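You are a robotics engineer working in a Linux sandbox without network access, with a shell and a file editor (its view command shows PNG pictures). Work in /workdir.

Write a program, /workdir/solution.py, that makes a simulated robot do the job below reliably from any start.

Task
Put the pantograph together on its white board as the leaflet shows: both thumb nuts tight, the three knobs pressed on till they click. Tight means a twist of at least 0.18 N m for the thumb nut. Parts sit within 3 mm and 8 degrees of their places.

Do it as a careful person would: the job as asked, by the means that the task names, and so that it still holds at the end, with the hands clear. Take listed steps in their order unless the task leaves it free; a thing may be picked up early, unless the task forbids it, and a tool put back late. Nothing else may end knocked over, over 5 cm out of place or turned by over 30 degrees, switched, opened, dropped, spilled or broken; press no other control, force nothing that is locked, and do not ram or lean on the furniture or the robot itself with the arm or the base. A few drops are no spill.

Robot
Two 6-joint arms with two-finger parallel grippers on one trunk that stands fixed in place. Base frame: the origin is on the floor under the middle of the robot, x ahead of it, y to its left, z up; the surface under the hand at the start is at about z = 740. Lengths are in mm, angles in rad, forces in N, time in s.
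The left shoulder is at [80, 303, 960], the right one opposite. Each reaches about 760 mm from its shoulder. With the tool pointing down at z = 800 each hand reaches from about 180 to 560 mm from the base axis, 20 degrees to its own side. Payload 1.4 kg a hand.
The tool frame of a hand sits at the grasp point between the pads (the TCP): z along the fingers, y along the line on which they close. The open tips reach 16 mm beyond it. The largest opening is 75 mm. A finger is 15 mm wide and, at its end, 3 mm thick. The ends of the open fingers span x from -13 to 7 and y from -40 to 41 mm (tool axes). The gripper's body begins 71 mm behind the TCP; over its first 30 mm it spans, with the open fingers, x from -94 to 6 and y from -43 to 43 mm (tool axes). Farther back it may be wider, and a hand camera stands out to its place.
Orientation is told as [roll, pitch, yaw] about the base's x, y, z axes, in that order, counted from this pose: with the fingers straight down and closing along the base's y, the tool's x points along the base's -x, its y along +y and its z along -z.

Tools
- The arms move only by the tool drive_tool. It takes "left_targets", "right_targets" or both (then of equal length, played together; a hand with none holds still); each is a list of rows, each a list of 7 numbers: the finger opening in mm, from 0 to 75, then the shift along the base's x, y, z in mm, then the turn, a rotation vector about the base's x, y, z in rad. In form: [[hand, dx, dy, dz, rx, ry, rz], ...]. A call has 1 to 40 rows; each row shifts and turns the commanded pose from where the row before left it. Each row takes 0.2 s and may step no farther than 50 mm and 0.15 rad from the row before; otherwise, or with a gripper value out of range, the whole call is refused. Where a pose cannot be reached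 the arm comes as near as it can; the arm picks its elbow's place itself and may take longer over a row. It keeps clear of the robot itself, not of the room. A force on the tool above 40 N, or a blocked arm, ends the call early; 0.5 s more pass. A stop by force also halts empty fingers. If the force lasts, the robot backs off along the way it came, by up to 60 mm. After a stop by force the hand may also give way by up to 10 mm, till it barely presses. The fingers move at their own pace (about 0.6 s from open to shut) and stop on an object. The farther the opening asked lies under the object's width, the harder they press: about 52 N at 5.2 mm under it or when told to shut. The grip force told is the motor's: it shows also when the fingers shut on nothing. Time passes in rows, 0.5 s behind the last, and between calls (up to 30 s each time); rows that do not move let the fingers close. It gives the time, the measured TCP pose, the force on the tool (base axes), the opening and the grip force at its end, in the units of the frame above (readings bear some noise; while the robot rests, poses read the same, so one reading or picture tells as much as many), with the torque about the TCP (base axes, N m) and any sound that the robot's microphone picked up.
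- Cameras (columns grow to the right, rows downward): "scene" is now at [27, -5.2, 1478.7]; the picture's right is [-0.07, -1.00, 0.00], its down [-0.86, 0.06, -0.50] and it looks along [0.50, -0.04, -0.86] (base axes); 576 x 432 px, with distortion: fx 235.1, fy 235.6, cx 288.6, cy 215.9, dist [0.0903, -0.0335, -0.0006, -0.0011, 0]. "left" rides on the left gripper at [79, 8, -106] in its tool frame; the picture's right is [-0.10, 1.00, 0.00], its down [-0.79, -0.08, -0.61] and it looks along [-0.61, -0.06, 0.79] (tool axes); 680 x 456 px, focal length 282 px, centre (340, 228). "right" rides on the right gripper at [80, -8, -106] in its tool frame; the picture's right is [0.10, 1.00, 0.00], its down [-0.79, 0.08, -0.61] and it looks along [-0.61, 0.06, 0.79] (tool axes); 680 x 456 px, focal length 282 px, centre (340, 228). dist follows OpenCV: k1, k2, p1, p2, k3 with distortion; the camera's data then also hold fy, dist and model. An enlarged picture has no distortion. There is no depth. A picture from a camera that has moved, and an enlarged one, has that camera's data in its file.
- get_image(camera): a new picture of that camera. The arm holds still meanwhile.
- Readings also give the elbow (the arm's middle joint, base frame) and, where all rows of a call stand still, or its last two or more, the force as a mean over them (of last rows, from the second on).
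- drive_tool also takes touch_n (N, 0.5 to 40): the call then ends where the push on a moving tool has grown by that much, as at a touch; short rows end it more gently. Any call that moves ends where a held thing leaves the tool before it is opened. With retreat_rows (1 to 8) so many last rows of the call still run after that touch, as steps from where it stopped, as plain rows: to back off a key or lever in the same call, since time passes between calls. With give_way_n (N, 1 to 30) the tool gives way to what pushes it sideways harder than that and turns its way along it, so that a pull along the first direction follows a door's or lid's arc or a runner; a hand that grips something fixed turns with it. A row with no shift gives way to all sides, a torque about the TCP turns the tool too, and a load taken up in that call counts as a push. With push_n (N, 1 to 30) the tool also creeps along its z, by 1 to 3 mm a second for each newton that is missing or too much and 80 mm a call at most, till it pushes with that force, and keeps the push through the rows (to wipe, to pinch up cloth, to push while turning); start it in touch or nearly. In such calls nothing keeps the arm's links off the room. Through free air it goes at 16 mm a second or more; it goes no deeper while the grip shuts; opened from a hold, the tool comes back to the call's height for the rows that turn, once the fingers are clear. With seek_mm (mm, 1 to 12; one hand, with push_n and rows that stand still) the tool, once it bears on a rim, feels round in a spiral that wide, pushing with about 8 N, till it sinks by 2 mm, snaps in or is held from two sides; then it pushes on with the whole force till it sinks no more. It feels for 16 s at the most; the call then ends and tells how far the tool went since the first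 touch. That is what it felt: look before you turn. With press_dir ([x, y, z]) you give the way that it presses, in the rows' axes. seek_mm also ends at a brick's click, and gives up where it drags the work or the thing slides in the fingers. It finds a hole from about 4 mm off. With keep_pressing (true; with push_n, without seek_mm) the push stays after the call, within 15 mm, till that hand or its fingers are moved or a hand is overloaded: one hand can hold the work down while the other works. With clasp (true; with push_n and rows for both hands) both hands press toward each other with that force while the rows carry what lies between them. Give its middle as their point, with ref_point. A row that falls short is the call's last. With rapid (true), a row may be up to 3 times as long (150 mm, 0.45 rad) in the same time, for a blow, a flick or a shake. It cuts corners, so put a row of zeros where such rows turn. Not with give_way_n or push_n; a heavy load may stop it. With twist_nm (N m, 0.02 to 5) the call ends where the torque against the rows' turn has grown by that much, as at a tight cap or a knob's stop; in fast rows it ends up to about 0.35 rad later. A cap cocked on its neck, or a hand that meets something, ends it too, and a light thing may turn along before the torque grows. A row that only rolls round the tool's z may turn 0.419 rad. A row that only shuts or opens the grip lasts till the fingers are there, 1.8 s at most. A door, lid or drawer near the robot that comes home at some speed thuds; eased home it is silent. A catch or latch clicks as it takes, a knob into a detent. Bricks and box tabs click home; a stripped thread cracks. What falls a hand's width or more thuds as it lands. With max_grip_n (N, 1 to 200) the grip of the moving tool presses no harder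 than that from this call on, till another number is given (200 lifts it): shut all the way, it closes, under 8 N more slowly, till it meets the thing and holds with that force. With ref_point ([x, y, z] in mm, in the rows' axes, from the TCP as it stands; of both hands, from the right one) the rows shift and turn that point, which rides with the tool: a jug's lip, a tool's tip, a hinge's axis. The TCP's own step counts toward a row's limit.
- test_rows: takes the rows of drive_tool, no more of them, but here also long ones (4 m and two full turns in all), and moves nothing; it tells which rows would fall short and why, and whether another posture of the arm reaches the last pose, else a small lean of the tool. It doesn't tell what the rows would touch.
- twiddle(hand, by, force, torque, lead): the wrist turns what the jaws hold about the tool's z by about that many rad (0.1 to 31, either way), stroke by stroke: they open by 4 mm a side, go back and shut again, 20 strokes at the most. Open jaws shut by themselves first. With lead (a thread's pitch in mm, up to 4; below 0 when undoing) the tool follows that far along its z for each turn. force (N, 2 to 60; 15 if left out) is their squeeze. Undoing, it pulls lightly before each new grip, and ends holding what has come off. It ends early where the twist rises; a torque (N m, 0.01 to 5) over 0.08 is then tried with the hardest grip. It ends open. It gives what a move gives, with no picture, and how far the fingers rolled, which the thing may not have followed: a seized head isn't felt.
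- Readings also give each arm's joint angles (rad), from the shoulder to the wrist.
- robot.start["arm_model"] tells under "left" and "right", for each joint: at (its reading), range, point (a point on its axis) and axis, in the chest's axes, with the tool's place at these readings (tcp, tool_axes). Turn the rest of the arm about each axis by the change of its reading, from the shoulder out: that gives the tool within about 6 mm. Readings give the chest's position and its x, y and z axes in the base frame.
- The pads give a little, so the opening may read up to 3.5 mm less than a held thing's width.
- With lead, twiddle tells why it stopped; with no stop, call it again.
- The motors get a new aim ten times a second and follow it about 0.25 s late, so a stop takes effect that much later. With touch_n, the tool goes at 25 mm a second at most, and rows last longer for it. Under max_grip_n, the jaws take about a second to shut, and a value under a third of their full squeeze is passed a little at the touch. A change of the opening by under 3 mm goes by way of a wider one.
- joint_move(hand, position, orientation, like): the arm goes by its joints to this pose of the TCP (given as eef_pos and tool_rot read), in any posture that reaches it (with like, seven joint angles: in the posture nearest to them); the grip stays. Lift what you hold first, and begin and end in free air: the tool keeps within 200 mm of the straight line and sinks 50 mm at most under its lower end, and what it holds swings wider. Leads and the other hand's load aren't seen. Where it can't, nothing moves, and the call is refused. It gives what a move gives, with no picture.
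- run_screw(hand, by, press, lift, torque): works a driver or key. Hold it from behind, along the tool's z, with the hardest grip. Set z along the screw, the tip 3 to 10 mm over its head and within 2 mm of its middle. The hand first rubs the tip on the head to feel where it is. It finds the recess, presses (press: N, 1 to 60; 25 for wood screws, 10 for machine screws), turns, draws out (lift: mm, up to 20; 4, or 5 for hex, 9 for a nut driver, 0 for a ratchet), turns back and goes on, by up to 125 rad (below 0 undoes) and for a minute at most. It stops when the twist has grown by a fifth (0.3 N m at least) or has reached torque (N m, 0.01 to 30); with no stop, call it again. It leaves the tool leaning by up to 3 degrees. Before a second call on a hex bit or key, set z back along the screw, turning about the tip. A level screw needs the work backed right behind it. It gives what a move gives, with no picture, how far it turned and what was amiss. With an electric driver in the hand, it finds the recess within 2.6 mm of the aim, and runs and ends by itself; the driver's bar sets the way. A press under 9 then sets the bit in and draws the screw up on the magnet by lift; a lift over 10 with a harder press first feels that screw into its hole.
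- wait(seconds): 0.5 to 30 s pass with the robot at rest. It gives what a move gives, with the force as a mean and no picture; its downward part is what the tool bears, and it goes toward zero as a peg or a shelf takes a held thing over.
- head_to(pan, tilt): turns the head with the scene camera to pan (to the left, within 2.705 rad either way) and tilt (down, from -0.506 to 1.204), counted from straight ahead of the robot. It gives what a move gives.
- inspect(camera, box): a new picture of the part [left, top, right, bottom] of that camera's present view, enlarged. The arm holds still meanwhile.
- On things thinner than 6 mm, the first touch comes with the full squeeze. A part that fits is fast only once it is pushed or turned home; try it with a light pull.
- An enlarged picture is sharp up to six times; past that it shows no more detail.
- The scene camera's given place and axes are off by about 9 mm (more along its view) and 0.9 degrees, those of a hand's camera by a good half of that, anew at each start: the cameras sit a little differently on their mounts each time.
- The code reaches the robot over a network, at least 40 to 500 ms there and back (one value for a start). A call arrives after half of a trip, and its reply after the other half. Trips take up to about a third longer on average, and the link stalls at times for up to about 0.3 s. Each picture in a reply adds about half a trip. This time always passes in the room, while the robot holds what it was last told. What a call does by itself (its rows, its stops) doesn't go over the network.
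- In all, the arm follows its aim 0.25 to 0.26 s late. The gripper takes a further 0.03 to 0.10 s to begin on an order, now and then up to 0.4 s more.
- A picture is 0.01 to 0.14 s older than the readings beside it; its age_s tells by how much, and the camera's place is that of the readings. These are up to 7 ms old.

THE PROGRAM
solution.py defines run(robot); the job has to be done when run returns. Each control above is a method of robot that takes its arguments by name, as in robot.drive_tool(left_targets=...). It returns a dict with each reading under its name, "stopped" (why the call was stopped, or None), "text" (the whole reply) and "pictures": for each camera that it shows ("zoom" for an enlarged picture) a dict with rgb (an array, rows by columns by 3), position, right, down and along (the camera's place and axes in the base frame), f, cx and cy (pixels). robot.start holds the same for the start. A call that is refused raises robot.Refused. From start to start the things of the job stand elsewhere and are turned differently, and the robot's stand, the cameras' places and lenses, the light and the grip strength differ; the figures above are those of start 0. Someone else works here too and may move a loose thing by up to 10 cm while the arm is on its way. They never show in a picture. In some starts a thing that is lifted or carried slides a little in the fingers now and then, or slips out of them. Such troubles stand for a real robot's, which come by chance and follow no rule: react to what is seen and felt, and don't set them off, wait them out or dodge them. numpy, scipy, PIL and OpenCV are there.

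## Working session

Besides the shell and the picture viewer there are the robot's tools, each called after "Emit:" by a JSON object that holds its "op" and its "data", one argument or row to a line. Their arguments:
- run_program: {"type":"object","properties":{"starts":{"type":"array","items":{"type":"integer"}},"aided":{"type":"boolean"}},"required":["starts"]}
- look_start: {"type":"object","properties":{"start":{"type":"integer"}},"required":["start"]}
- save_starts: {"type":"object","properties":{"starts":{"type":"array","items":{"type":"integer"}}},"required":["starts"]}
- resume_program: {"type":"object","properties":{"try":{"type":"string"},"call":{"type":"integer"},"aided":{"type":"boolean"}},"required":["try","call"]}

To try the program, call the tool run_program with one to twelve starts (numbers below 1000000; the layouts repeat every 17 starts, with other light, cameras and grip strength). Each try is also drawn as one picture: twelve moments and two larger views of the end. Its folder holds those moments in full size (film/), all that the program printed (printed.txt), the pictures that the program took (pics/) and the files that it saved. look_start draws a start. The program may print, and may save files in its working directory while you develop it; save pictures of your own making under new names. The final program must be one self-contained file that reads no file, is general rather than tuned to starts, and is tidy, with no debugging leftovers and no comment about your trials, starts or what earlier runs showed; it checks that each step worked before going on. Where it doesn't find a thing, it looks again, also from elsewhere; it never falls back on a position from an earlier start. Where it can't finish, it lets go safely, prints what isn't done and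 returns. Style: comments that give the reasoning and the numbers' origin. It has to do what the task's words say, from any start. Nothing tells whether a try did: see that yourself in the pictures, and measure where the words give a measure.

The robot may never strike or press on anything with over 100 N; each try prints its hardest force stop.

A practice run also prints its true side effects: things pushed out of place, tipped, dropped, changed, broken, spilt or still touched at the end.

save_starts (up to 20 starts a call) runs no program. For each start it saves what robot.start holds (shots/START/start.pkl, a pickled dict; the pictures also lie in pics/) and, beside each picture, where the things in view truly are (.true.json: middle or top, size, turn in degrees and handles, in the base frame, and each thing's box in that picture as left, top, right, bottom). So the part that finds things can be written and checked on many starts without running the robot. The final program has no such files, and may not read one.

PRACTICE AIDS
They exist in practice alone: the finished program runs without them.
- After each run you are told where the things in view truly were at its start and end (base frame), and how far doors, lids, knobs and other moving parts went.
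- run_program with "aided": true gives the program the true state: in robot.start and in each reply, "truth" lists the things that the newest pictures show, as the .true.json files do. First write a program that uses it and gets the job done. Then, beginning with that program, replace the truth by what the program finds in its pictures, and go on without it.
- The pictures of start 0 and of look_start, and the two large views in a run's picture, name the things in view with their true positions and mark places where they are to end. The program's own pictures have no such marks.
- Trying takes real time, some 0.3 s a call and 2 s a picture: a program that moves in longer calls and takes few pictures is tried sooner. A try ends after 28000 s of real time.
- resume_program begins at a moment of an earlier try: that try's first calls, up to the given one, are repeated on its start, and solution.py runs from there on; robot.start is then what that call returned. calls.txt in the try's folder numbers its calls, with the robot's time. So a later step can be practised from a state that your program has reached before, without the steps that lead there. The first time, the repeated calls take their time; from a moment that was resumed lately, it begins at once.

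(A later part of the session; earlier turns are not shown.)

```bash
cd /workdir/dev; cat p9_job.py
```

```text
# ---------------------------------------------------------------------------------------------
# Handling one thing
# ---------------------------------------------------------------------------------------------

THREAD_PITCH = 1.25     # the posts are M8
TIGHT = 0.45            # N m: twice the 0.18 that is asked, and the wrist's friction, which shows in the reading


class Worker(Hand):
    """A hand that picks things up, fits them, presses and turns them."""
    gape = GAPE
    source = None       # where the held thing was taken from, and with which grasp

    # Looking

    def sees(self, thing, T):
        """Whether the thing is clear of the robot's plate for the camera of a tool at T."""
        return not hidden(thing.centre[None], (T @ self.mount)[:3, 3], [(PLATE, pose([18, 0, 0]) @ self.base)])[0]

    def go_and_see(self, thing, T):
        """Travel to about 40 mm behind the pose T, where the camera has the thing in view."""
        T = self.lenient(self.aloft(T @ pose([0, 0, -40])))
        while not self.sees(thing, T) and T[0, 3] < thing.centre[0] + 150:
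            T = pose([10, 0, 0]) @ T
        self.travel(T)

    def visit(self, thing, roll=0.0):
        self.opening = 75
        p = np.r_[self.doorway(thing.centre)[:2], 0]
        self.go_and_see(thing, tool_at(p, self.bearing(p) + roll * self.outward))

    def examine(self, thing):
        """See from near how a fallen thing lies; returns whether it is there at all."""
        fits = []
        for roll in (0, -0.8, 0.8):
            self.visit(thing, roll)
            view = self.view()
            self.fix(view)
            fits.append(fit_fallen(self.close_up(view, thing, thing.T, 24), thing, 2.5, self.bodies(thing)))
            say('examine',thing.kind,round(fits[-1].support,2),fits[-1].count,apply(fits[-1].T,thing.middle),round(tilt_of(fits[-1].T),2))
            if fits[-1].support > 0.75:
                break
        fit = max(fits, key=attrgetter("evidence"))
        T = fit.T
        if T[2, 2] < 0 and ("bar" in thing.kind or "ring" in thing.kind):     # these have no wrong side
            T = T @ pose(2 * thing.middle, DOWN)
        grounded = thing.resting(T, ground_at(T[:3, 3]))
        thing.T, thing.spotted = grounded if T[2, 3] < grounded[2, 3] + 4 else T, None
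        return fit.evidence > 50

    def survey(self, roll):
        """Look round from high above this hand's side of the board."""
        self.opening, p = 75, np.array([-20, 140 * self.outward, 220])
        self.travel(self.lenient(tool_at(p, self.bearing(p) + roll * self.outward, -0.2), 0.1))
        view = self.view()
        self.fix(view)
        return Survey(self.robot, self.side, view, self.things, [(PLATE, self.base), *gripper(self.T, self.width)])

    def sight(self, thing, doubt):
        """Look at a loose thing. A small miss is put down to the arm, which is less sure than the survey."""
        spread = spread_about(thing.T, pose(thing.centre), [doubt, doubt, 0.6 * doubt, 0.005, 0.005, 0.4 * doubt / thing.size])
        fit = Fit(self.close_up(self.view(), thing, thing.T, 3 * doubt), thing.solids, thing.T, spread, self.bodies(thing))
        miss = apply(fit.T, thing.middle) - thing.centre
        say('sight',thing.kind,round(fit.support,2),fit.count,miss,round(gap(thing.T,fit.T)[5],2))
        if fit.support < 0.55 or norm(miss) > 5 * doubt:
            raise Trouble(f"the {thing.kind} is not where it was")
        self.drift -= miss
        thing.T = pose(-miss) @ fit.T

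    def look_at(self, thing, T):
        """Fit a thing that should be at about the pose T on the board; returns whether it is seen."""
        view = self.view()
        self.fix(view)
        tilt = 0.25 / thing.points[:, 0].max()
        fit = Fit(self.close_up(view, thing, T, 10), thing.solids, T,
                  [1.5, 1.5, 2.5, tilt, tilt, 0 if thing.turns == ROUND else 0.03], self.bodies(thing))
        say('check',thing.kind,round(fit.support,2),fit.count,mm(gap(T,fit.T)))
        if fit.support > 0.5:
            thing.T = fit.T
        return fit.support > 0.5

    def finds_in_place(self, step, thing):
        return self.look_at(thing, raised(step.T, step.slack / 2)) and step.holds(thing)

    # Picking up and setting down

    def take_hold(self, thing, grasp):
        width = HOLD[thing.kind][0]
        self.opening = width + self.gape
        self.go_and_see(thing, thing.T @ grasp)
        # Steel is hard to tell from afar, so the lead holder is first found by its block.
        blocks = [other for other in self.things if "block" in other.kind and norm(gap(other.T, thing.T)[:2]) < 5]
        self.sight((blocks + [thing])[0], 6)
        clear = apply(thing.T, thing.points)[:, 2].max() - apply(thing.T @ grasp, self.focus)[2] + 19
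        self.shift(self.above(thing.T @ grasp, clear))
        if self.sees(thing, self.T):
            self.sight(thing, 2)
        if norm(self.off(thing.T @ grasp)[:2]) > 5:
            self.shift(self.above(thing.T @ grasp, clear))
        left = self.steer(thing.T @ grasp, 0, 12)
        say('at grasp',self.off(thing.T@grasp),mm(gap(thing.T@grasp,self.T))[3:])
        if left > 6.5:
            raise Trouble(f"the fingers stopped {left:.0f} mm too high at the {thing.kind}")
        self.relax()
        self.grip(0)
        if not width - 5 < self.width < width + 2:
            raise Trouble(f"the fingers closed to {self.width} mm on the {thing.kind}")
        # The fingers have centred and squared it.
        self.in_hand = moved(inv(grasp), gap(inv(grasp), inv(self.T) @ thing.T) * [1, 0, 1, 0, 1, 0])
        self.held, self.source = thing, (thing.T, grasp)

    def pick(self, thing, grasp):
        self.take_hold(thing, grasp)
        self.rise(50 if thing.kind == "lead holder" else 20)

    def set_down(self, place, grasp):
        thing = self.held
        goal = thing.resting(place @ grasp @ self.in_hand, apply(place, thing.points)[:, 2].min()) @ inv(self.in_hand)
        self.travel(self.lenient(raised(goal, 50 if thing.kind == "lead holder" else 14)))
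        self.fix(self.view())
        left=self.steer(goal, -3, 8)
        say('set down',round(left,1))
        self.release()
        thing.T = pose([*thing.T[:2, 3], place[2, 3]], place[:3, :3])

    def release(self):
        self.relax()
        self.held.T, self.held = self.T @ self.in_hand, None
        self.grip(self.width + self.gape)
        self.rise(30)

    def clear_off(self):
        """Get out of the way, whatever has happened. What is held is put back, or else lowered where it is."""
        def put_back():
            self.relax()
            self.rise(45)
            self.set_down(*self.source)

        def lower():
            self.steer(self.T, TABLE - self.T[2, 3], 12)
            self.release()

        def leave():
            self.relax()
            self.grip(self.opening or min(self.width + GAPE, 75))
            self.rise(45)

        for move in (put_back, put_back, lower, leave, self.park):
            if not self.parked and bool(self.held) == (move in (put_back, lower)):
                with suppress(Trouble, self.robot.Refused):
                    move()

    # Fitting

    def measure(self):
        """See how the thing lies in the fingers, in which it may slide at any time. Returns the pictures."""
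        thing, view = self.held, self.view()
        self.fix(view)
        T = self.T @ self.in_hand
        pictures, fits = self.close_up(view, thing, T, 16), []
        for doubt in (1.5, 5):
            spread = spread_about(T, self.T @ pose([0, 0, PINCH]), [doubt, 0.6, doubt, 0.015, 0.02 * doubt, 0.008])
            if "foot" in thing.kind:    # held by its round pin, it can also spin
                spread = np.c_[spread, np.r_[0, 0, 0, T[:3, 2] * 0.05 * doubt]]
            fits.append(Fit(pictures, thing.solids, T, spread, self.bodies(thing)))
            if fits[-1].support > 0.8:
                break
        fit = max(fits, key=lambda fit: fit.support + 0.08 * (fit is fits[0]))
        say('measure',[round(float(f.support),2) for f in fits],fit.count,mm(gap(self.in_hand,inv(self.T)@fit.T)),self.width)
        if fit.support < 0.45:
            raise Trouble(f"the {thing.kind} is not seen in the fingers")
        self.in_hand = inv(self.T) @ fit.T
        return pictures

    def tool_for(self, target, grasp):
        """The pose of the tool that brings what it holds to target, turned as near to the grasp as may be."""
        off = yaw_of(grasp @ self.in_hand)
        if self.held.turns != ROUND:
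            off -= wrap(off, 2 * np.pi / self.held.turns)
        return target @ upright([0, 0, 0], off) @ inv(self.in_hand)

    def target(self, step, seats, pictures):
        """The step's place, moved to where its pins or its hole are seen: the feet have play in their pockets."""
        points, shifts = [], []
        for joint in [joint for joint in step.joints if joint in seats or joint == "anchor"]:
            points.append(np.r_[JOINT[joint], step.T[2, 3] + step.entry])
            shifts.append(np.zeros(3))
            if joint in seats:
                seat, home = seats[joint]
                spread = [0.7, 0.7, 0.2, 0.004, 0.004, 0.5 / seat.points[:, 0].max()]
                fit = Fit(pictures, seat.solids, seat.T, spread, self.bodies(seat))
                seat.T = fit.T if fit.support > 0.5 else seat.T
                shifts[-1] = apply(seat.T @ inv(home), points[-1]) - points[-1]
                say('  seat',joint,round(fit.support,2),fit.count,shifts[-1])
        if not points:
            return step.T
        arms = points - np.mean(points, 0)
        yaw = np.cross(arms, shifts)[:, 2].sum() / ((arms ** 2).sum() + 1)
        shift = np.mean(shifts, 0) + np.cross([0, 0, yaw], step.T[:3, 3] - np.mean(points, 0))
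        return moved(step.T, np.r_[shift[:2], 0, 0, 0, yaw])

    def line_up(self, step, grasp, seats):
        """Look and correct in turn, 11 mm over the pins or the hole; returns the tool's pose at the step's place."""
        for _ in range(5):
            goal = self.tool_for(self.target(step, seats, self.measure()), grasp)
            mouth = raised(goal, step.entry)
            above = self.hover(self.joints_for(mouth), mouth, 11)
            say('aside',self.off(self.model(above)[0]),(self.q-above)*1e3)
            # What the wrist makes up for tilts the thing, by 0.02 rad for 4 mm.
            if (abs(self.q - above)[:3] > (0.008, 0.016, 0.014)).any() or self.off(mouth)[2] < 6:
                self.shift(above)
            elif self.align(mouth) < 0.008:
                break
        return goal

    def put(self, step, grasp, seats):
        """Line the thing up and lower it. If it catches on a ledge, lift it a little and try 1 mm aside."""
        mouth = raised(self.tool_for(step.T, grasp), step.entry)
        self.travel(self.model(self.hover(self.joints_for(mouth), mouth, 16))[0])
        for _ in range(3):
            goal = self.line_up(step, grasp, seats)
            for aside in [(0, 0), (1, 0), (-1, 0), (0, 1), (0, -1), (2, 0), (-2, 0)]:
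                aim = pose(rot([0, 0, yaw_of(goal)]) @ [*aside, 0]) @ goal
                if any(aside):
                    self.align(raised(aim, self.steer(aim, left + 4)))
                left = self.steer(aim, step.slack - 1.5, through=step.entry)
                say('sits',aside,self.off(goal),mm(gap(goal,self.T))[3:])
                if left < step.slack + 2.5:
                    return
            self.steer(goal, step.entry + 11, 8)
        raise Trouble(f"the {step.kind} stays {left:.0f} mm above its place")

    def press(self, clicks):
        """Push the knob in the fingers down, ever harder; returns whether more clicks than these were heard."""
        q = self.q
        for force in range(8, 25, 4):       # it takes about 5 N, and friction swallows 3
            self.drive(np.linspace(self.aim, q + self.bearing_down(q, force), 4)[1:])
            say('press',force,self.reading('wrist_force'),self.clicks-clicks)
            if self.clicks > clicks:
                return True
        return False

    # Turning a nut

    def sweep(self, planner, grasp):
        """The widest run of yaws through which this grasp can turn the planner's nut clockwise."""
        p = planner.thing.T[:3, 3]
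        yaws = self.bearing(p) + np.linspace(1.75, -1.75, 26)
        tools = np.array([upright(p, yaw) @ grasp for yaw in yaws])
        able = (self.margin(raised(tools, 25)) > 0.12) & (self.roughly(tools)[:, 2] > 0.65)
        able &= planner.gripper_crowding(tools) < np.inf
        run = max(np.split(np.arange(len(yaws)), np.flatnonzero(np.diff(able)) + 1), key=lambda run: able[run].sum())
        return yaws[run[able[run]]]

    def swing(self, p, grasp, yaws, force=0.0, **options):
        """Turn the grasp about the upright through p. The wrist's own axis lies beside the fingers."""
        aims = [self.joints_for(upright(p, yaw) @ grasp) for yaw in yaws]
        return self.drive([aim + self.bearing_down(aim, force) for aim in aims], **options)

    def stroke(self, nut, grasp, yaws):
        """Grip the nut, turn it and let go; returns whether it got tight.

        The hand bears down all the while, so that the foot stays in the pocket that keeps it from turning.
        """
        p, tight = nut.T[:3, 3], False
        self.steer(upright(p, yaws[0]) @ grasp, 0, 12)
        g=gap(upright(p, yaws[0]) @ grasp,self.T)[:3]
        self.grip(0)
        if abs(self.width - HOLD[nut.kind][0] + 1.5) > 3.5:
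            raise Trouble(f"the fingers closed to {self.width} mm on the nut")
        if not self.swing(p, grasp, yaws[1:], 3, twist_nm=0.2):
            yaw = yaws.mean() + wrap(yaw_of(self.T @ inv(grasp)) - yaws.mean())
            M=[round(yaw-yaws[0],2)]
            while yaw > yaws[-1] - 0.1 and not tight:
                self.swing(p, grasp, [yaw - 0.03, yaw - 0.06], 3)
                yaw, tight = yaw - 0.06, self.reading("moment")[2] > TIGHT
                M.append(self.reading('moment')[2])
            say('  twist',np.array(M)*100,(self.q-self.aim)*1e3)
        say('stroke',g,(self.T@inv(grasp))[:3,3]-p,self.reading('moment')*100,self.reading('wrist_force'),self.width)
        self.relax()
        self.grip(HOLD[nut.kind][0] + GAPE)
        return tight

    def find_nut(self, nut):
        if not self.look_at(nut, upright(nut.T[:3, 3])):
            raise Trouble("the nut is not seen on its post")

    def tighten(self, nut, step, grasp, yaws):
        self.opening = HOLD[nut.kind][0] + GAPE
        self.travel(raised(upright(nut.T[:3, 3], yaws[0]) @ grasp, 25))
        self.find_nut(nut)
        advance = THREAD_PITCH * np.ptp(yaws) / (2 * np.pi)
        for count in range(int(gap(step.T, nut.T)[2] / advance) + 8):
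            if self.stroke(nut, grasp, yaws):
                self.rise(30)
                self.find_nut(nut)
                if gap(step.T, nut.T)[2] > 2:
                    raise Trouble("the nut went stiff above the bar")
                return
            nut.T = raised(nut.T, -advance)
            self.swing(nut.T[:3, 3] + [0, 0, 7], grasp, yaws[::-1])
            if count % 4 == 0:
                self.find_nut(nut)
                say('nut z',gap(step.T, nut.T)[:3])
        raise Trouble("the nut turns and turns without getting tight")
```

```bash
cd /workdir/dev; cat pa_job.py
```

```text
# ---------------------------------------------------------------------------------------------
# The job
# ---------------------------------------------------------------------------------------------

class Step:
    """One part of the leaflet: its joints, its height there, and the height at which it meets them.

    It slides down to slack above its place; the rest takes turning or pressing.
    """

    def __init__(self, kind, joints, z, meets, slack=0.0):
        self.kind, self.joints, self.entry, self.slack = kind, joints.split(), meets - z, slack
        first, last = JOINT[self.joints[0]], JOINT[self.joints[-1]]
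        self.T = upright([*(first + last) / 2, z], np.arctan2(*(last - first)[::-1]))
        self.name = f"{kind} ({', '.join(self.joints)})"

    def holds(self, thing):
        """Whether the thing is on its pins or in its hole, which leave it 1 mm of play; else it is 5 mm off or more."""
        miss = gap(self.T, thing.T)
        yaw = 0 if thing.turns == ROUND else wrap(yaw_of(thing.T) - yaw_of(self.T), 2 * np.pi / thing.turns)
        return norm(miss[:2]) < 4.5 and miss[2] < self.slack + 2.5 and np.hypot(tilt_of(thing.T), yaw) < 0.12


STEPS = [Step("pivot foot", "far", 0, 5.6), Step("pivot foot", "near", 0, 5.6),
         Step("threaded foot", "left", 0, 5.6), Step("threaded foot", "right", 0, 5.6),
         Step("long bar", "anchor left far", FOOT_TOP, 49.5), Step("short bar", "near right", FOOT_TOP, 49.5),
         Step("short bar", "near left", LOWER_TOP, 49.5), Step("long bar", "lead right far", LOWER_TOP, 49.5),
         Step("thumb nut", "left", UPPER_TOP, 50, 7.5), Step("thumb nut", "right", UPPER_TOP, 50, 7.5),
         Step("anchor knob", "anchor", LOWER_TOP, 40, 3), Step("pivot knob", "far", UPPER_TOP, 49, 3),
         Step("pivot knob", "near", UPPER_TOP, 49, 3),
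         Step("lead holder", "lead", 0, UPPER_TOP), Step("ring weight", "lead", 58, 71)]
TRIES = 7


class Job:
    def __init__(self, robot):
        self.robot, self.things, self.head = robot, [], None
        self.survey = self.orderly = None       # the last survey, and the last one in which nothing was amiss
        self.hands = [Worker(robot, side, self.things) for side in ("left", "right")]
        self.parts, self.done = {}, set()       # the thing taken for each step, and the finished steps
        self.attempt = (None, None)             # the hand and the tool's pose of the last grasp,
        self.failed = []                        # and those with which the present step has failed

    @property
    def remaining(self):
        return [step for step in STEPS if step not in self.done]

    @property
    def loose(self):
        return [thing for thing in self.things if thing.kind in KIT and thing not in self.parts.values()]

    def make_way(self, hand=None):
        for other in self.hands:
            if other is not hand:
                other.park()

    def hand_near(self, thing):
        hand = min(self.hands, key=lambda hand: norm(apply(hand.base, hand.chain.points[1]) - thing.centre))
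        self.make_way(hand)
        return hand

    # Knowing where everything is

    def prepare(self):
        self.make_way()
        head = Head(self.robot)
        self.things[:] = [head.find_leaflet()]
        head.survey(self.things).complete(fallen=False)
        for hand in self.hands:
            self.make_way(hand)
            hand.calibrate(head.base)
        self.head = head

    def still_in_place(self, step, thing):
        """What is screwed on, clicked on or covered stays. If the head is in doubt about the rest, a hand looks."""
        covered = any(set(later.joints) & set(step.joints) for later in STEPS[STEPS.index(step) + 1:] if later in self.parts)
        if step in self.done and (step.slack or covered or self.survey.confirms(thing)):
            return True
        thing.T = step.T
        hand = self.hand_near(thing)
        for roll in (0, 0.8):
            hand.visit(thing, roll)
            if hand.finds_in_place(step, thing):
                return True
        return False

    def look_round(self):
        """Forget what is no longer where it was, and find what is missing."""
        self.make_way()
        self.survey = self.head.survey(self.things, self.orderly)
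        for thing in self.loose:
            if thing.spotted is not None or not self.survey.confirms(thing):
                say('forget',thing.kind,thing.centre)
                self.things.remove(thing)
        for step in reversed(STEPS):
            if step in self.parts and not self.still_in_place(step, self.parts[step]):
                say('NOT IN PLACE',step.name)
                self.things.remove(self.parts.pop(step))
                self.done.discard(step)
        if not any(map(self.survey.missing, KIT)):
            self.orderly = self.survey
        self.survey.complete(fallen=True)

    def suspects(self, step):
        """What may be a part for this step: the known things, then whatever the head, then the hands make out."""
        known = [thing for thing in self.loose if thing.kind == step.kind]
        yield from sorted(known, key=lambda thing: norm(thing.centre - step.T[:3, 3]))
        yield from self.survey.candidates(step.kind, fallen=True)[:3]
        for hand in self.hands:
            for roll in (1.7, 0.4, -1.2):
                self.make_way(hand)
                yield from hand.survey(roll).candidates(step.kind, fallen=True)[:2]

    def find(self, step):
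        for thing in self.suspects(step):
            if thing not in self.things:
                self.things.append(thing)
            if thing.spotted is None or self.hand_near(thing).examine(thing):
                return thing
            self.things.remove(thing)
        raise Trouble(f"no loose {step.kind} is to be seen")

    # Working

    def plan(self, thing, target):
        """The next carry of the thing. In a tight spot the fingers open only half as wide."""
        for gape in (GAPE, GAPE / 2):
            planner=Planner(thing, self.things, gape)
            if plan := planner.plan(self.hands, target, self.failed):
                hand, first, last, place = plan
                say('PLAN',thing.kind,hand.side,thing.centre,place[:3,3],gape,planner.dbg,np.arcsin([-(thing.T@first)[2,0],-(place@last)[2,0]]),hand.roughly(thing.T@first)[[2,5]],hand.roughly(place@last)[[2,5]])
                hand.gape, self.attempt = gape, (hand, thing.T @ first)
                self.make_way(hand)
                return plan
        raise Trouble(f"no hand can get at the {thing.kind}")

    def fetch(self, thing, target):
        """Pick the thing up, by way of stops if no one grasp does for both ends. Returns hand and grasp."""
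        for _ in range(6):
            hand, first, last, place = self.plan(thing, target)
            hand.pick(thing, first)
            if place is target:
                return hand, last
            hand.set_down(place, last)
        raise Trouble(f"the {thing.kind} does not get into a grasp in which it can be fitted")

    def effort(self, thing, among):
        """The cost of the easiest grasp of the thing among these others; infinite if there is none."""
        planner = Planner(thing, among, GAPE / 2)
        return min(planner.costs(hand, thing.T).min() for hand in self.hands)

    def movable(self):
        """The small loose parts that stand within reach."""
        for thing in self.loose:
            if thing.kind in HOLD and thing.turns > 2 and thing.kind != "lead holder" and tilt_of(thing.T) < 0.1:
                if self.effort(thing, self.things) < np.inf:
                    yield thing

    def put_aside(self, thing):
        """Carry a part to a far corner of the board, which the pantograph leaves free."""
        planner = Planner(thing, self.things)
        corner = min((upright([105, y, 0]) for y in (-160, 160, -110, 110)),
                     key=lambda T: planner.crowding(apply(T, thing.points)))
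        hand, grasp = self.fetch(thing, corner)
        hand.set_down(corner, grasp)

    def bring_forward(self):
        """Put aside the parts that the pantograph would shut in behind it."""
        for thing in self.movable():
            built = [Thing(step.kind, step.T) for step in takewhile(lambda step: step.kind != thing.kind, STEPS)]
            if self.effort(thing, self.things + built) > max(self.effort(thing, self.things) + 1, 3):
                self.put_aside(thing)

    def uncover(self, thing):
        """Put aside a part that keeps the hands from the thing."""
        for other in self.movable():
            if other is not thing and self.effort(thing, [rest for rest in self.things if rest is not other]) < np.inf:
                self.put_aside(other)
                break

    def fit_part(self, step):
        seats = {joint: (thing, earlier.T) for earlier, thing in self.parts.items() for joint in earlier.joints
                 if "foot" in earlier.kind or joint == "lead"}
        thing = self.parts[step] = self.find(step)
        if self.effort(thing, self.things) == np.inf:
            self.uncover(thing)
        hand, grasp = self.fetch(thing, step.T)
        clicks = hand.clicks
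        hand.put(step, grasp, seats)
        if "knob" in step.kind and hand.press(clicks):
            self.done.add(step)
        hand.release()
        if not hand.finds_in_place(step, thing):
            raise Trouble(f"the {step.kind} is not seen in its place")

    def press_again(self, step):
        hand, grasp, _, _ = self.plan(self.parts[step], step.T)
        clicks = hand.clicks
        hand.take_hold(self.parts[step], grasp)
        clicked = hand.press(clicks)
        hand.release()
        if not clicked:
            raise Trouble(f"no click is heard from the {step.kind}")

    def tighten(self, step):
        """Tighten a nut with the hand and the lean that give the longest strokes."""
        planner, options = Planner(self.parts[step], self.things), []
        for hand in self.hands:
            for grasp, lean in zip(planner.grasps[:, 0, 0], LEANS):
                if 0.2 < lean < 0.55:
                    yaws = hand.sweep(planner, grasp)
                    options.append((len(yaws) - 12 * lean - 2 * hand.parked, hand, grasp, yaws))
        _, hand, grasp, yaws = max(options, key=itemgetter(0))
        say('TIGHTEN',hand.side,round(np.arccos(-grasp[2,2]),2),len(yaws))
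        if len(yaws) < 5:
            raise Trouble("no hand has room to turn the nut")
        self.make_way(hand)
        hand.tighten(self.parts[step], step, grasp, yaws)

    def do(self, step):
        if not self.done and len(self.failed) < TRIES / 2:
            self.bring_forward()
        if step not in self.parts:
            self.fit_part(step)
        if "knob" in step.kind and step not in self.done:
            self.press_again(step)
        if "nut" in step.kind:
            self.tighten(step)
        self.done.add(step)

    def work(self):
        """Look round and do the next step, in turn, till all is seen to be done or one step has failed too often."""
        for _ in range(4 * len(STEPS)):
            try:
                if not self.head:
                    self.prepare()
                self.look_round()
                if not self.remaining:
                    return
                save(self)
                self.do(self.remaining[0])
                self.failed = []
            except (Trouble, self.robot.Refused) as trouble:
                say('TROUBLE',trouble)
                print(f"Trouble: {trouble}.")
                for hand in self.hands:
                    hand.clear_off()
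                self.failed.append(self.attempt)
                if len(self.failed) == TRIES:
                    return


def run(robot):
    job = Job(robot)
    job.work()
    for hand in job.hands:
        hand.clear_off()
    if job.remaining:
        print(f"Not done: {'; '.join(step.name for step in job.remaining)}.")
    else:
        print("The pantograph is put together.")
```

```bash
cd /workdir/dev; cat p1_geom.py p2_solid.py p3_parts.py
```

```text
"""Put the pantograph together on its white board, in the order of the leaflet.

The arms are soft and their readings are degrees off, while the parts fit to a millimetre. So all
is done by sight: the outlines of known shapes (board, fingers, parts) are fitted to the pictures.
The board serves as the target on which each arm is calibrated, and as the frame of all places:
origin in the middle of its top, x away from the robot, y to the left, z up. Lengths are in mm.
"""
import copy
from contextlib import suppress
from itertools import islice, takewhile
from operator import attrgetter, itemgetter

import cv2
import numpy as np
from scipy.spatial import ConvexHull
from scipy.spatial.transform import Rotation

cv2.setNumThreads(1)
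inv = np.linalg.inv
norm = np.linalg.norm


class Trouble(Exception):
    """A step did not work; the message says what was seen or felt."""


# ---------------------------------------------------------------------------------------------
# Poses (4 x 4 matrices)
# ---------------------------------------------------------------------------------------------

DOWN = np.diag([-1.0, 1.0, -1.0])       # the tool's axes with the fingers straight down


def rot(vector):
    return cv2.Rodrigues(np.asarray(vector, float))[0]


def rotvec(R):
    return Rotation.from_matrix(R).as_rotvec()


def from_axes(*axes):
    """The rotation nearest to three rounded axes."""
    return Rotation.from_matrix(np.transpose(axes)).as_matrix()


def pose(p=(0, 0, 0), R=None):
    T = np.eye(4)
    T[:3, 3] = p
    if R is not None:
        T[:3, :3] = R
    return T


def upright(p, yaw=0.0):
    return pose(p, rot([0, 0, yaw]))


def apply(T, points):
    return np.asarray(points, float) @ T[:3, :3].T + T[:3, 3]


def moved(T, twist):
    """T shifted by twist[:3] and turned about its own origin by twist[3:], in the world's axes."""
    return pose(T[:3, 3] + twist[:3], rot(twist[3:]) @ T[:3, :3])


def gap(T, goal):
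    """The twist that takes T to goal."""
    return np.r_[goal[:3, 3] - T[:3, 3], rotvec(goal[:3, :3] @ T[:3, :3].T)]


def raised(T, height):
    return pose([0, 0, height]) @ T


def yaw_of(T):
    return np.arctan2(T[1, 0], T[0, 0])


def tilt_of(T):
    return np.arccos(np.clip(T[2, 2], -1, 1))


def wrap(angle, period=2 * np.pi):
    return (angle + period / 2) % period - period / 2


def dot(a, b):
    return (a * b).sum(-1)


def turn(axis, angle, v):
    """The vectors v turned about a unit axis (Rodrigues)."""
    c, s = np.cos(angle)[..., None], np.sin(angle)[..., None]
    return v * c + np.cross(axis, v) * s + axis * dot(axis, v)[..., None] * (1 - c)


def angle_about(axis, a, b):
    return np.arctan2(dot(axis, np.cross(a, b)), dot(a, b) - dot(axis, a) * dot(axis, b))


def unit(v):
    return v / (norm(v, axis=-1, keepdims=True) + 1e-12)


# ---------------------------------------------------------------------------------------------
# Shapes
# ---------------------------------------------------------------------------------------------

# How a material differs from all that may lie behind it, as weights on the step of log R, G, B
# across its outline. A step of logarithms is blind to exposure and colour cast. Steel mirrors its
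# surroundings, so any step counts for it.
STEP = {
    "white": (0.5, 0, 0.5), "wood": (0.3, 0, -1), "dark": (-0.3, -0.4, -0.3), "hole": (-0.6, -0.4, 0),
    "red": (1, -1, 0), "blue": (-1, 0, 1), "orange": (1, -0.5, -0.5), "brass": (0.4, 0.6, -1), "any": (0, 0, 0),
}


class Solid:
    """A convex piece of a body. Without a colour it only hides other things."""

    def __init__(self, points, colour=None, spacing=1.2):
        self.points = np.asarray(points, float)
        self.colour, self.spacing = colour, spacing
        self.centre = self.points.mean(0)
        self.radius = norm(self.points - self.centre, axis=1).max()
        hull = ConvexHull(self.points)
        self.hides = hull.volume > 0.02 * hull.area         # a mere marking hides nothing
        self.faces = hull.equations
        self.planes = np.unique(self.faces.round(3), axis=0)
        face, corner = np.nonzero(hull.neighbors > np.arange(len(self.faces))[:, None])
        self.between = np.c_[face, hull.neighbors[face, corner]]
        self.ends = [self.points[hull.simplices[face, (corner + k) % 3]] for k in (1, 2)]

    def outline(self, eye):
        """Points of the outline seen from eye, and the outward normals of the cone of sight."""
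        facing = (self.faces[:, :3] @ eye + self.faces[:, 3] > 0)[self.between]
        rim = facing[:, 0] != facing[:, 1]
        a, b = self.ends[0][rim], self.ends[1][rim]
        if not len(a):
            return a, a
        across = unit(np.cross(self.centre - eye, [0.31, 0.53, 0.79]))
        middle = (a + b) / 2 - self.centre
        order = np.argsort(np.arctan2(middle @ across, middle @ unit(np.cross(across, self.centre - eye))))
        a, b = a[order], b[order]
        length = norm(b - a, axis=1)
        end = np.cumsum(length)
        s = np.arange(self.spacing / 2, end[-1], self.spacing)
        i = np.searchsorted(end, s)
        points = b[i] + (a[i] - b[i]) * ((end[i] - s) / length[i])[:, None]
        normals = unit(np.cross(points - eye, b[i] - a[i]))
        return points, normals * np.sign(((points - self.centre) * normals).sum(1))[:, None]

    def covers(self, points, eye):
        """Which of the points lie in or behind this solid."""
        ray = eye - points
        along = np.clip(((self.centre - points) * ray).sum(1) / (ray * ray).sum(1), 0, 1)
        near = norm(points + along[:, None] * ray - self.centre, axis=1) < self.radius
        if near.any():
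            height = points[near] @ self.planes[:, :3].T + self.planes[:, 3]
            rise = ray[near] @ self.planes[:, :3].T + 1e-9
            t = -height / rise
            near[near] = np.where(rise < 0, t, 0).max(1) < np.where(rise > 0, t, 1).min(1)
        return near


def lathe(profile, colour, spacing=1.2, at=(0, 0)):
    """A turned solid from its (radius, height) pairs."""
    a = np.linspace(0, 2 * np.pi, 36, endpoint=False)
    ring = np.c_[np.cos(a), np.sin(a)] * 1.0025             # the polygon's mean radius is then 1
    return Solid(np.vstack([np.c_[ring * r + at, np.full(36, z)] for r, z in profile]), colour, spacing)


def disc(radius, z, colour, spacing=1.2, at=(0, 0)):
    """A round marking on an end of a solid: its rim, or the mouth of a hole."""
    return lathe([(radius, z), (radius, z + 0.02)], colour, spacing, at)


def box(half_x, half_y, z0, z1, colour, spacing=1.2, at=(0, 0), bevel=0.0):
    half = np.array([half_x, half_y, (z1 - z0) / 2])
    signs = np.array([(x, y, z) for x in (-1, 1) for y in (-1, 1) for z in (-1, 1)])
    points = np.vstack([signs * (half - bevel * (1 - axis)) for axis in np.eye(3)])
    return Solid(np.unique(points, axis=0) + [*at, (z0 + z1) / 2], colour, spacing)


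# The sizes of the kit and of the gripper are measured ones (outlines fitted to close pictures).
TABLE = -14.0                           # the board is 14 thick
TABLE_HEIGHT = 740.0                    # the same in the base frame, as the task tells it
RAILS = TABLE + 12                      # the top of the rest on which the bars lie
STEP_X, STEP_Y = 94.43, 77.82           # from one joint of the pantograph to the next
HOLE_PITCH = np.hypot(STEP_X, STEP_Y)
JOINT = {name: np.array([-88.05 + i * STEP_X, j * STEP_Y]) for name, i, j in [
    ("anchor", 0, 2), ("near", 0, 0), ("lead", 0, -2), ("left", 1, 1), ("right", 1, -1), ("far", 2, 0)]}
POCKETS = ("far", "left", "right", "near")
FOOT_TOP, BAR_THICK = 20.0, 9.0
LOWER_TOP, UPPER_TOP = FOOT_TOP + BAR_THICK, FOOT_TOP + 2 * BAR_THICK


def pin(z0, z1, tip, at=(0, 0)):
    """A steel pin, 8 thick, that tapers to the radius tip."""
    return [lathe([(4, z0), (4, z1 - 2.8), (2.6 + 0.35 * tip, z1 - 1.4), (tip, z1)], "any", at=at),
            disc(tip, z1, "any", at=at)]


def foot(colour, height, tip):
    return [box(11, 11, 0, FOOT_TOP, colour, 0.8, bevel=0.9)] + pin(FOOT_TOP, height, tip)


def knob(radius, colour):
    return [lathe([(radius, 0), (radius, 15.7), (0.85 * radius, 17.4), (0.5 * radius, 17.9), (0.1, 18)], colour, 0.6),
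            disc(4.4, -0.02, "any", 0.6)]


def bar(holes):
    return ([box(holes[-1] + 13.8, 10, 0, BAR_THICK, "orange", 2.0, bevel=0.2)]
            + [disc(4.6, BAR_THICK, "hole", 0.8, (x, 0)) for x in holes])


BOARD = ([box(135, 195, -0.02, 0, "white", 4)]
         + [box(16.6, 16.6, 0, 5.6, "wood", 2, JOINT[name]) for name in POCKETS]
         + [lathe([(15.8, 0), (15.8, 5.2)], "dark", 2, JOINT["anchor"]),
            lathe([(10.8, 5.2), (10.8, FOOT_TOP)], "dark", 2, JOINT["anchor"])]
         + pin(FOOT_TOP, 40, 2.4, JOINT["anchor"]))

SHAPE = {
    "pivot foot": foot("red", 49, 2.4),
    "threaded foot": foot("blue", 50, 3.0),
    "long bar": bar([-HOLE_PITCH, 0, HOLE_PITCH]),
    "short bar": bar([-HOLE_PITCH / 2, HOLE_PITCH / 2]),
    "thumb nut": [lathe([(8.7, 0), (12.9, 4.2), (13.45, 5), (13.45, 15.2), (12.55, 16)], "brass"),
                  disc(12.55, 16, "any", 0.8), disc(4.33, 16, "hole", 0.6),
                  disc(8.7, -0.02, "any", 0.8), disc(4.33, -0.02, "any", 0.6)],
    "pivot knob": knob(10, "red"),
    "anchor knob": knob(13.5, "dark"),
    "lead holder": [lathe([(0.6, 0), (3.9, 11.5), (3.9, 38)], "any"), lathe([(8, 38), (8, 58)], "any"),
                    disc(8, 58, "any", 0.8)] + pin(58, 71, 2.4),
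    "ring weight": [lathe([(13, 0), (13, 10)], "any"), disc(13, 10, "any", 0.8), disc(4.5, 10, "any", 0.6)],
    "holder block": [box(20, 20, 0, 44, "orange", 2.0, bevel=0.3)],
    # An A3 sheet that leans back by 30 degrees, as a flight of steps; its origin is on its lower edge.
    "leaflet": [box(5, 212, 0, 5 + 1.73 * (x + 5), None, at=(x, 0)) for x in range(0, 160, 10)],
}
SHEET = [Solid([(x + dx, y, z) for x, z in [(0, 3), (152, 263)] for y in (-212, 212) for dx in (0, 1)], "white", 8)]
ROUND = 36              # a thing looks the same in so many turns about its axis; this stands for any


class Thing:
    """A thing with its pose T. spotted is the line of sight to one that has fallen or moved, till it is seen from near."""

    def __init__(self, kind, T, spotted=None):
        self.kind, self.T, self.solids, self.spotted = kind, T, SHAPE[kind], spotted
        self.points = np.vstack([solid.points for solid in self.solids])
        self.turns = 2 if "bar" in kind else 4 if "foot" in kind or "block" in kind else ROUND
        bulk = self.solids[0].points if "foot" in kind else self.points
        self.middle = (bulk.min(0) + bulk.max(0)) / 2
        self.size = norm(self.points - self.middle, axis=1).max()

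    @property
    def centre(self):
        return apply(self.T, self.middle)

    def resting(self, T, z):
        """T, raised or lowered till the thing touches the height z."""
        return raised(T, z - apply(T, self.points)[:, 2].min())


def ground_at(p):
    return 0.0 if (abs(p[:2]) < (135, 195)).all() else TABLE


def finger(side, y=0.0):
    """One finger in the tool's frame: a blade with a straight front edge that thickens toward its root."""
    sections = []
    for z, front, thick in [(16, 4.3, 1.7), (15.5, 5.5, 2.1), (14, 6.1, 2.2), (6, 6.2, 3.6), (-2, 6.3, 4.9),
                            (-10, 6.4, 6.5), (-18, 6.5, 8.6), (-28, 6.6, 12.5), (-40, 7, 18), (-63, 7, 30)]:
        inner, back = 0.037 * (16 - z) - 0.1, -6 - 0.87 * (16 - z)
        sections.append([(x, side * (y + t), z) for x in (front, back) for t in (inner, thick)])
    return [Solid(np.vstack(sections[a:b + 1]), "dark" if b < 8 else None, 0.8)
            for a, b in [(0, 3), (3, 4), (4, 5), (5, 6), (6, 7), (7, 8), (8, 9)]]


FINGERS = {side: finger(side) for side in (-1, 1)}
PALM = [box(52, 56, -120, -59, None, at=(-43, 0))]
CAMERA_CASE = Solid([(x, y, z) for x, z in [(91, -97), (106, -117), (82, -135), (67, -115)] for y in (-25, 25)])
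HULL = np.vstack([PALM[0].points, CAMERA_CASE.points,
                  [(x, y, z) for x, z in [(6, 16), (-6, 16), (-96, -48)] for y in (-25, 25)]])
# The robot stops its gripper 11 mm short of the plate that bears the arms, and of their pedestals.
# These are the plate (base frame) and the corners of the gripper that count, as test_rows tells them.
PLATE = [box(158.5, 430, 796, 854, None)]
SKIN = np.vstack([np.linspace(a, b, 8) * (1, side, 1) for side in (-1, 1) for a, b in [
    ((-98, 57, -52), (3, 58, -56)), ((3, 58, -56), (2, 27, -5)), ((2, 27, -5), (2, 23, 13)),
    ((3, 12, -72), (55, 12, -77)), ((55, 12, -77), (97, 17, -123))]])


def gripper(T, width):
    """The gripper as bodies that hide things."""
    return [(PALM, T)] + [(FINGERS[side], T @ pose([0, side * width / 2, 0])) for side in (-1, 1)]
```

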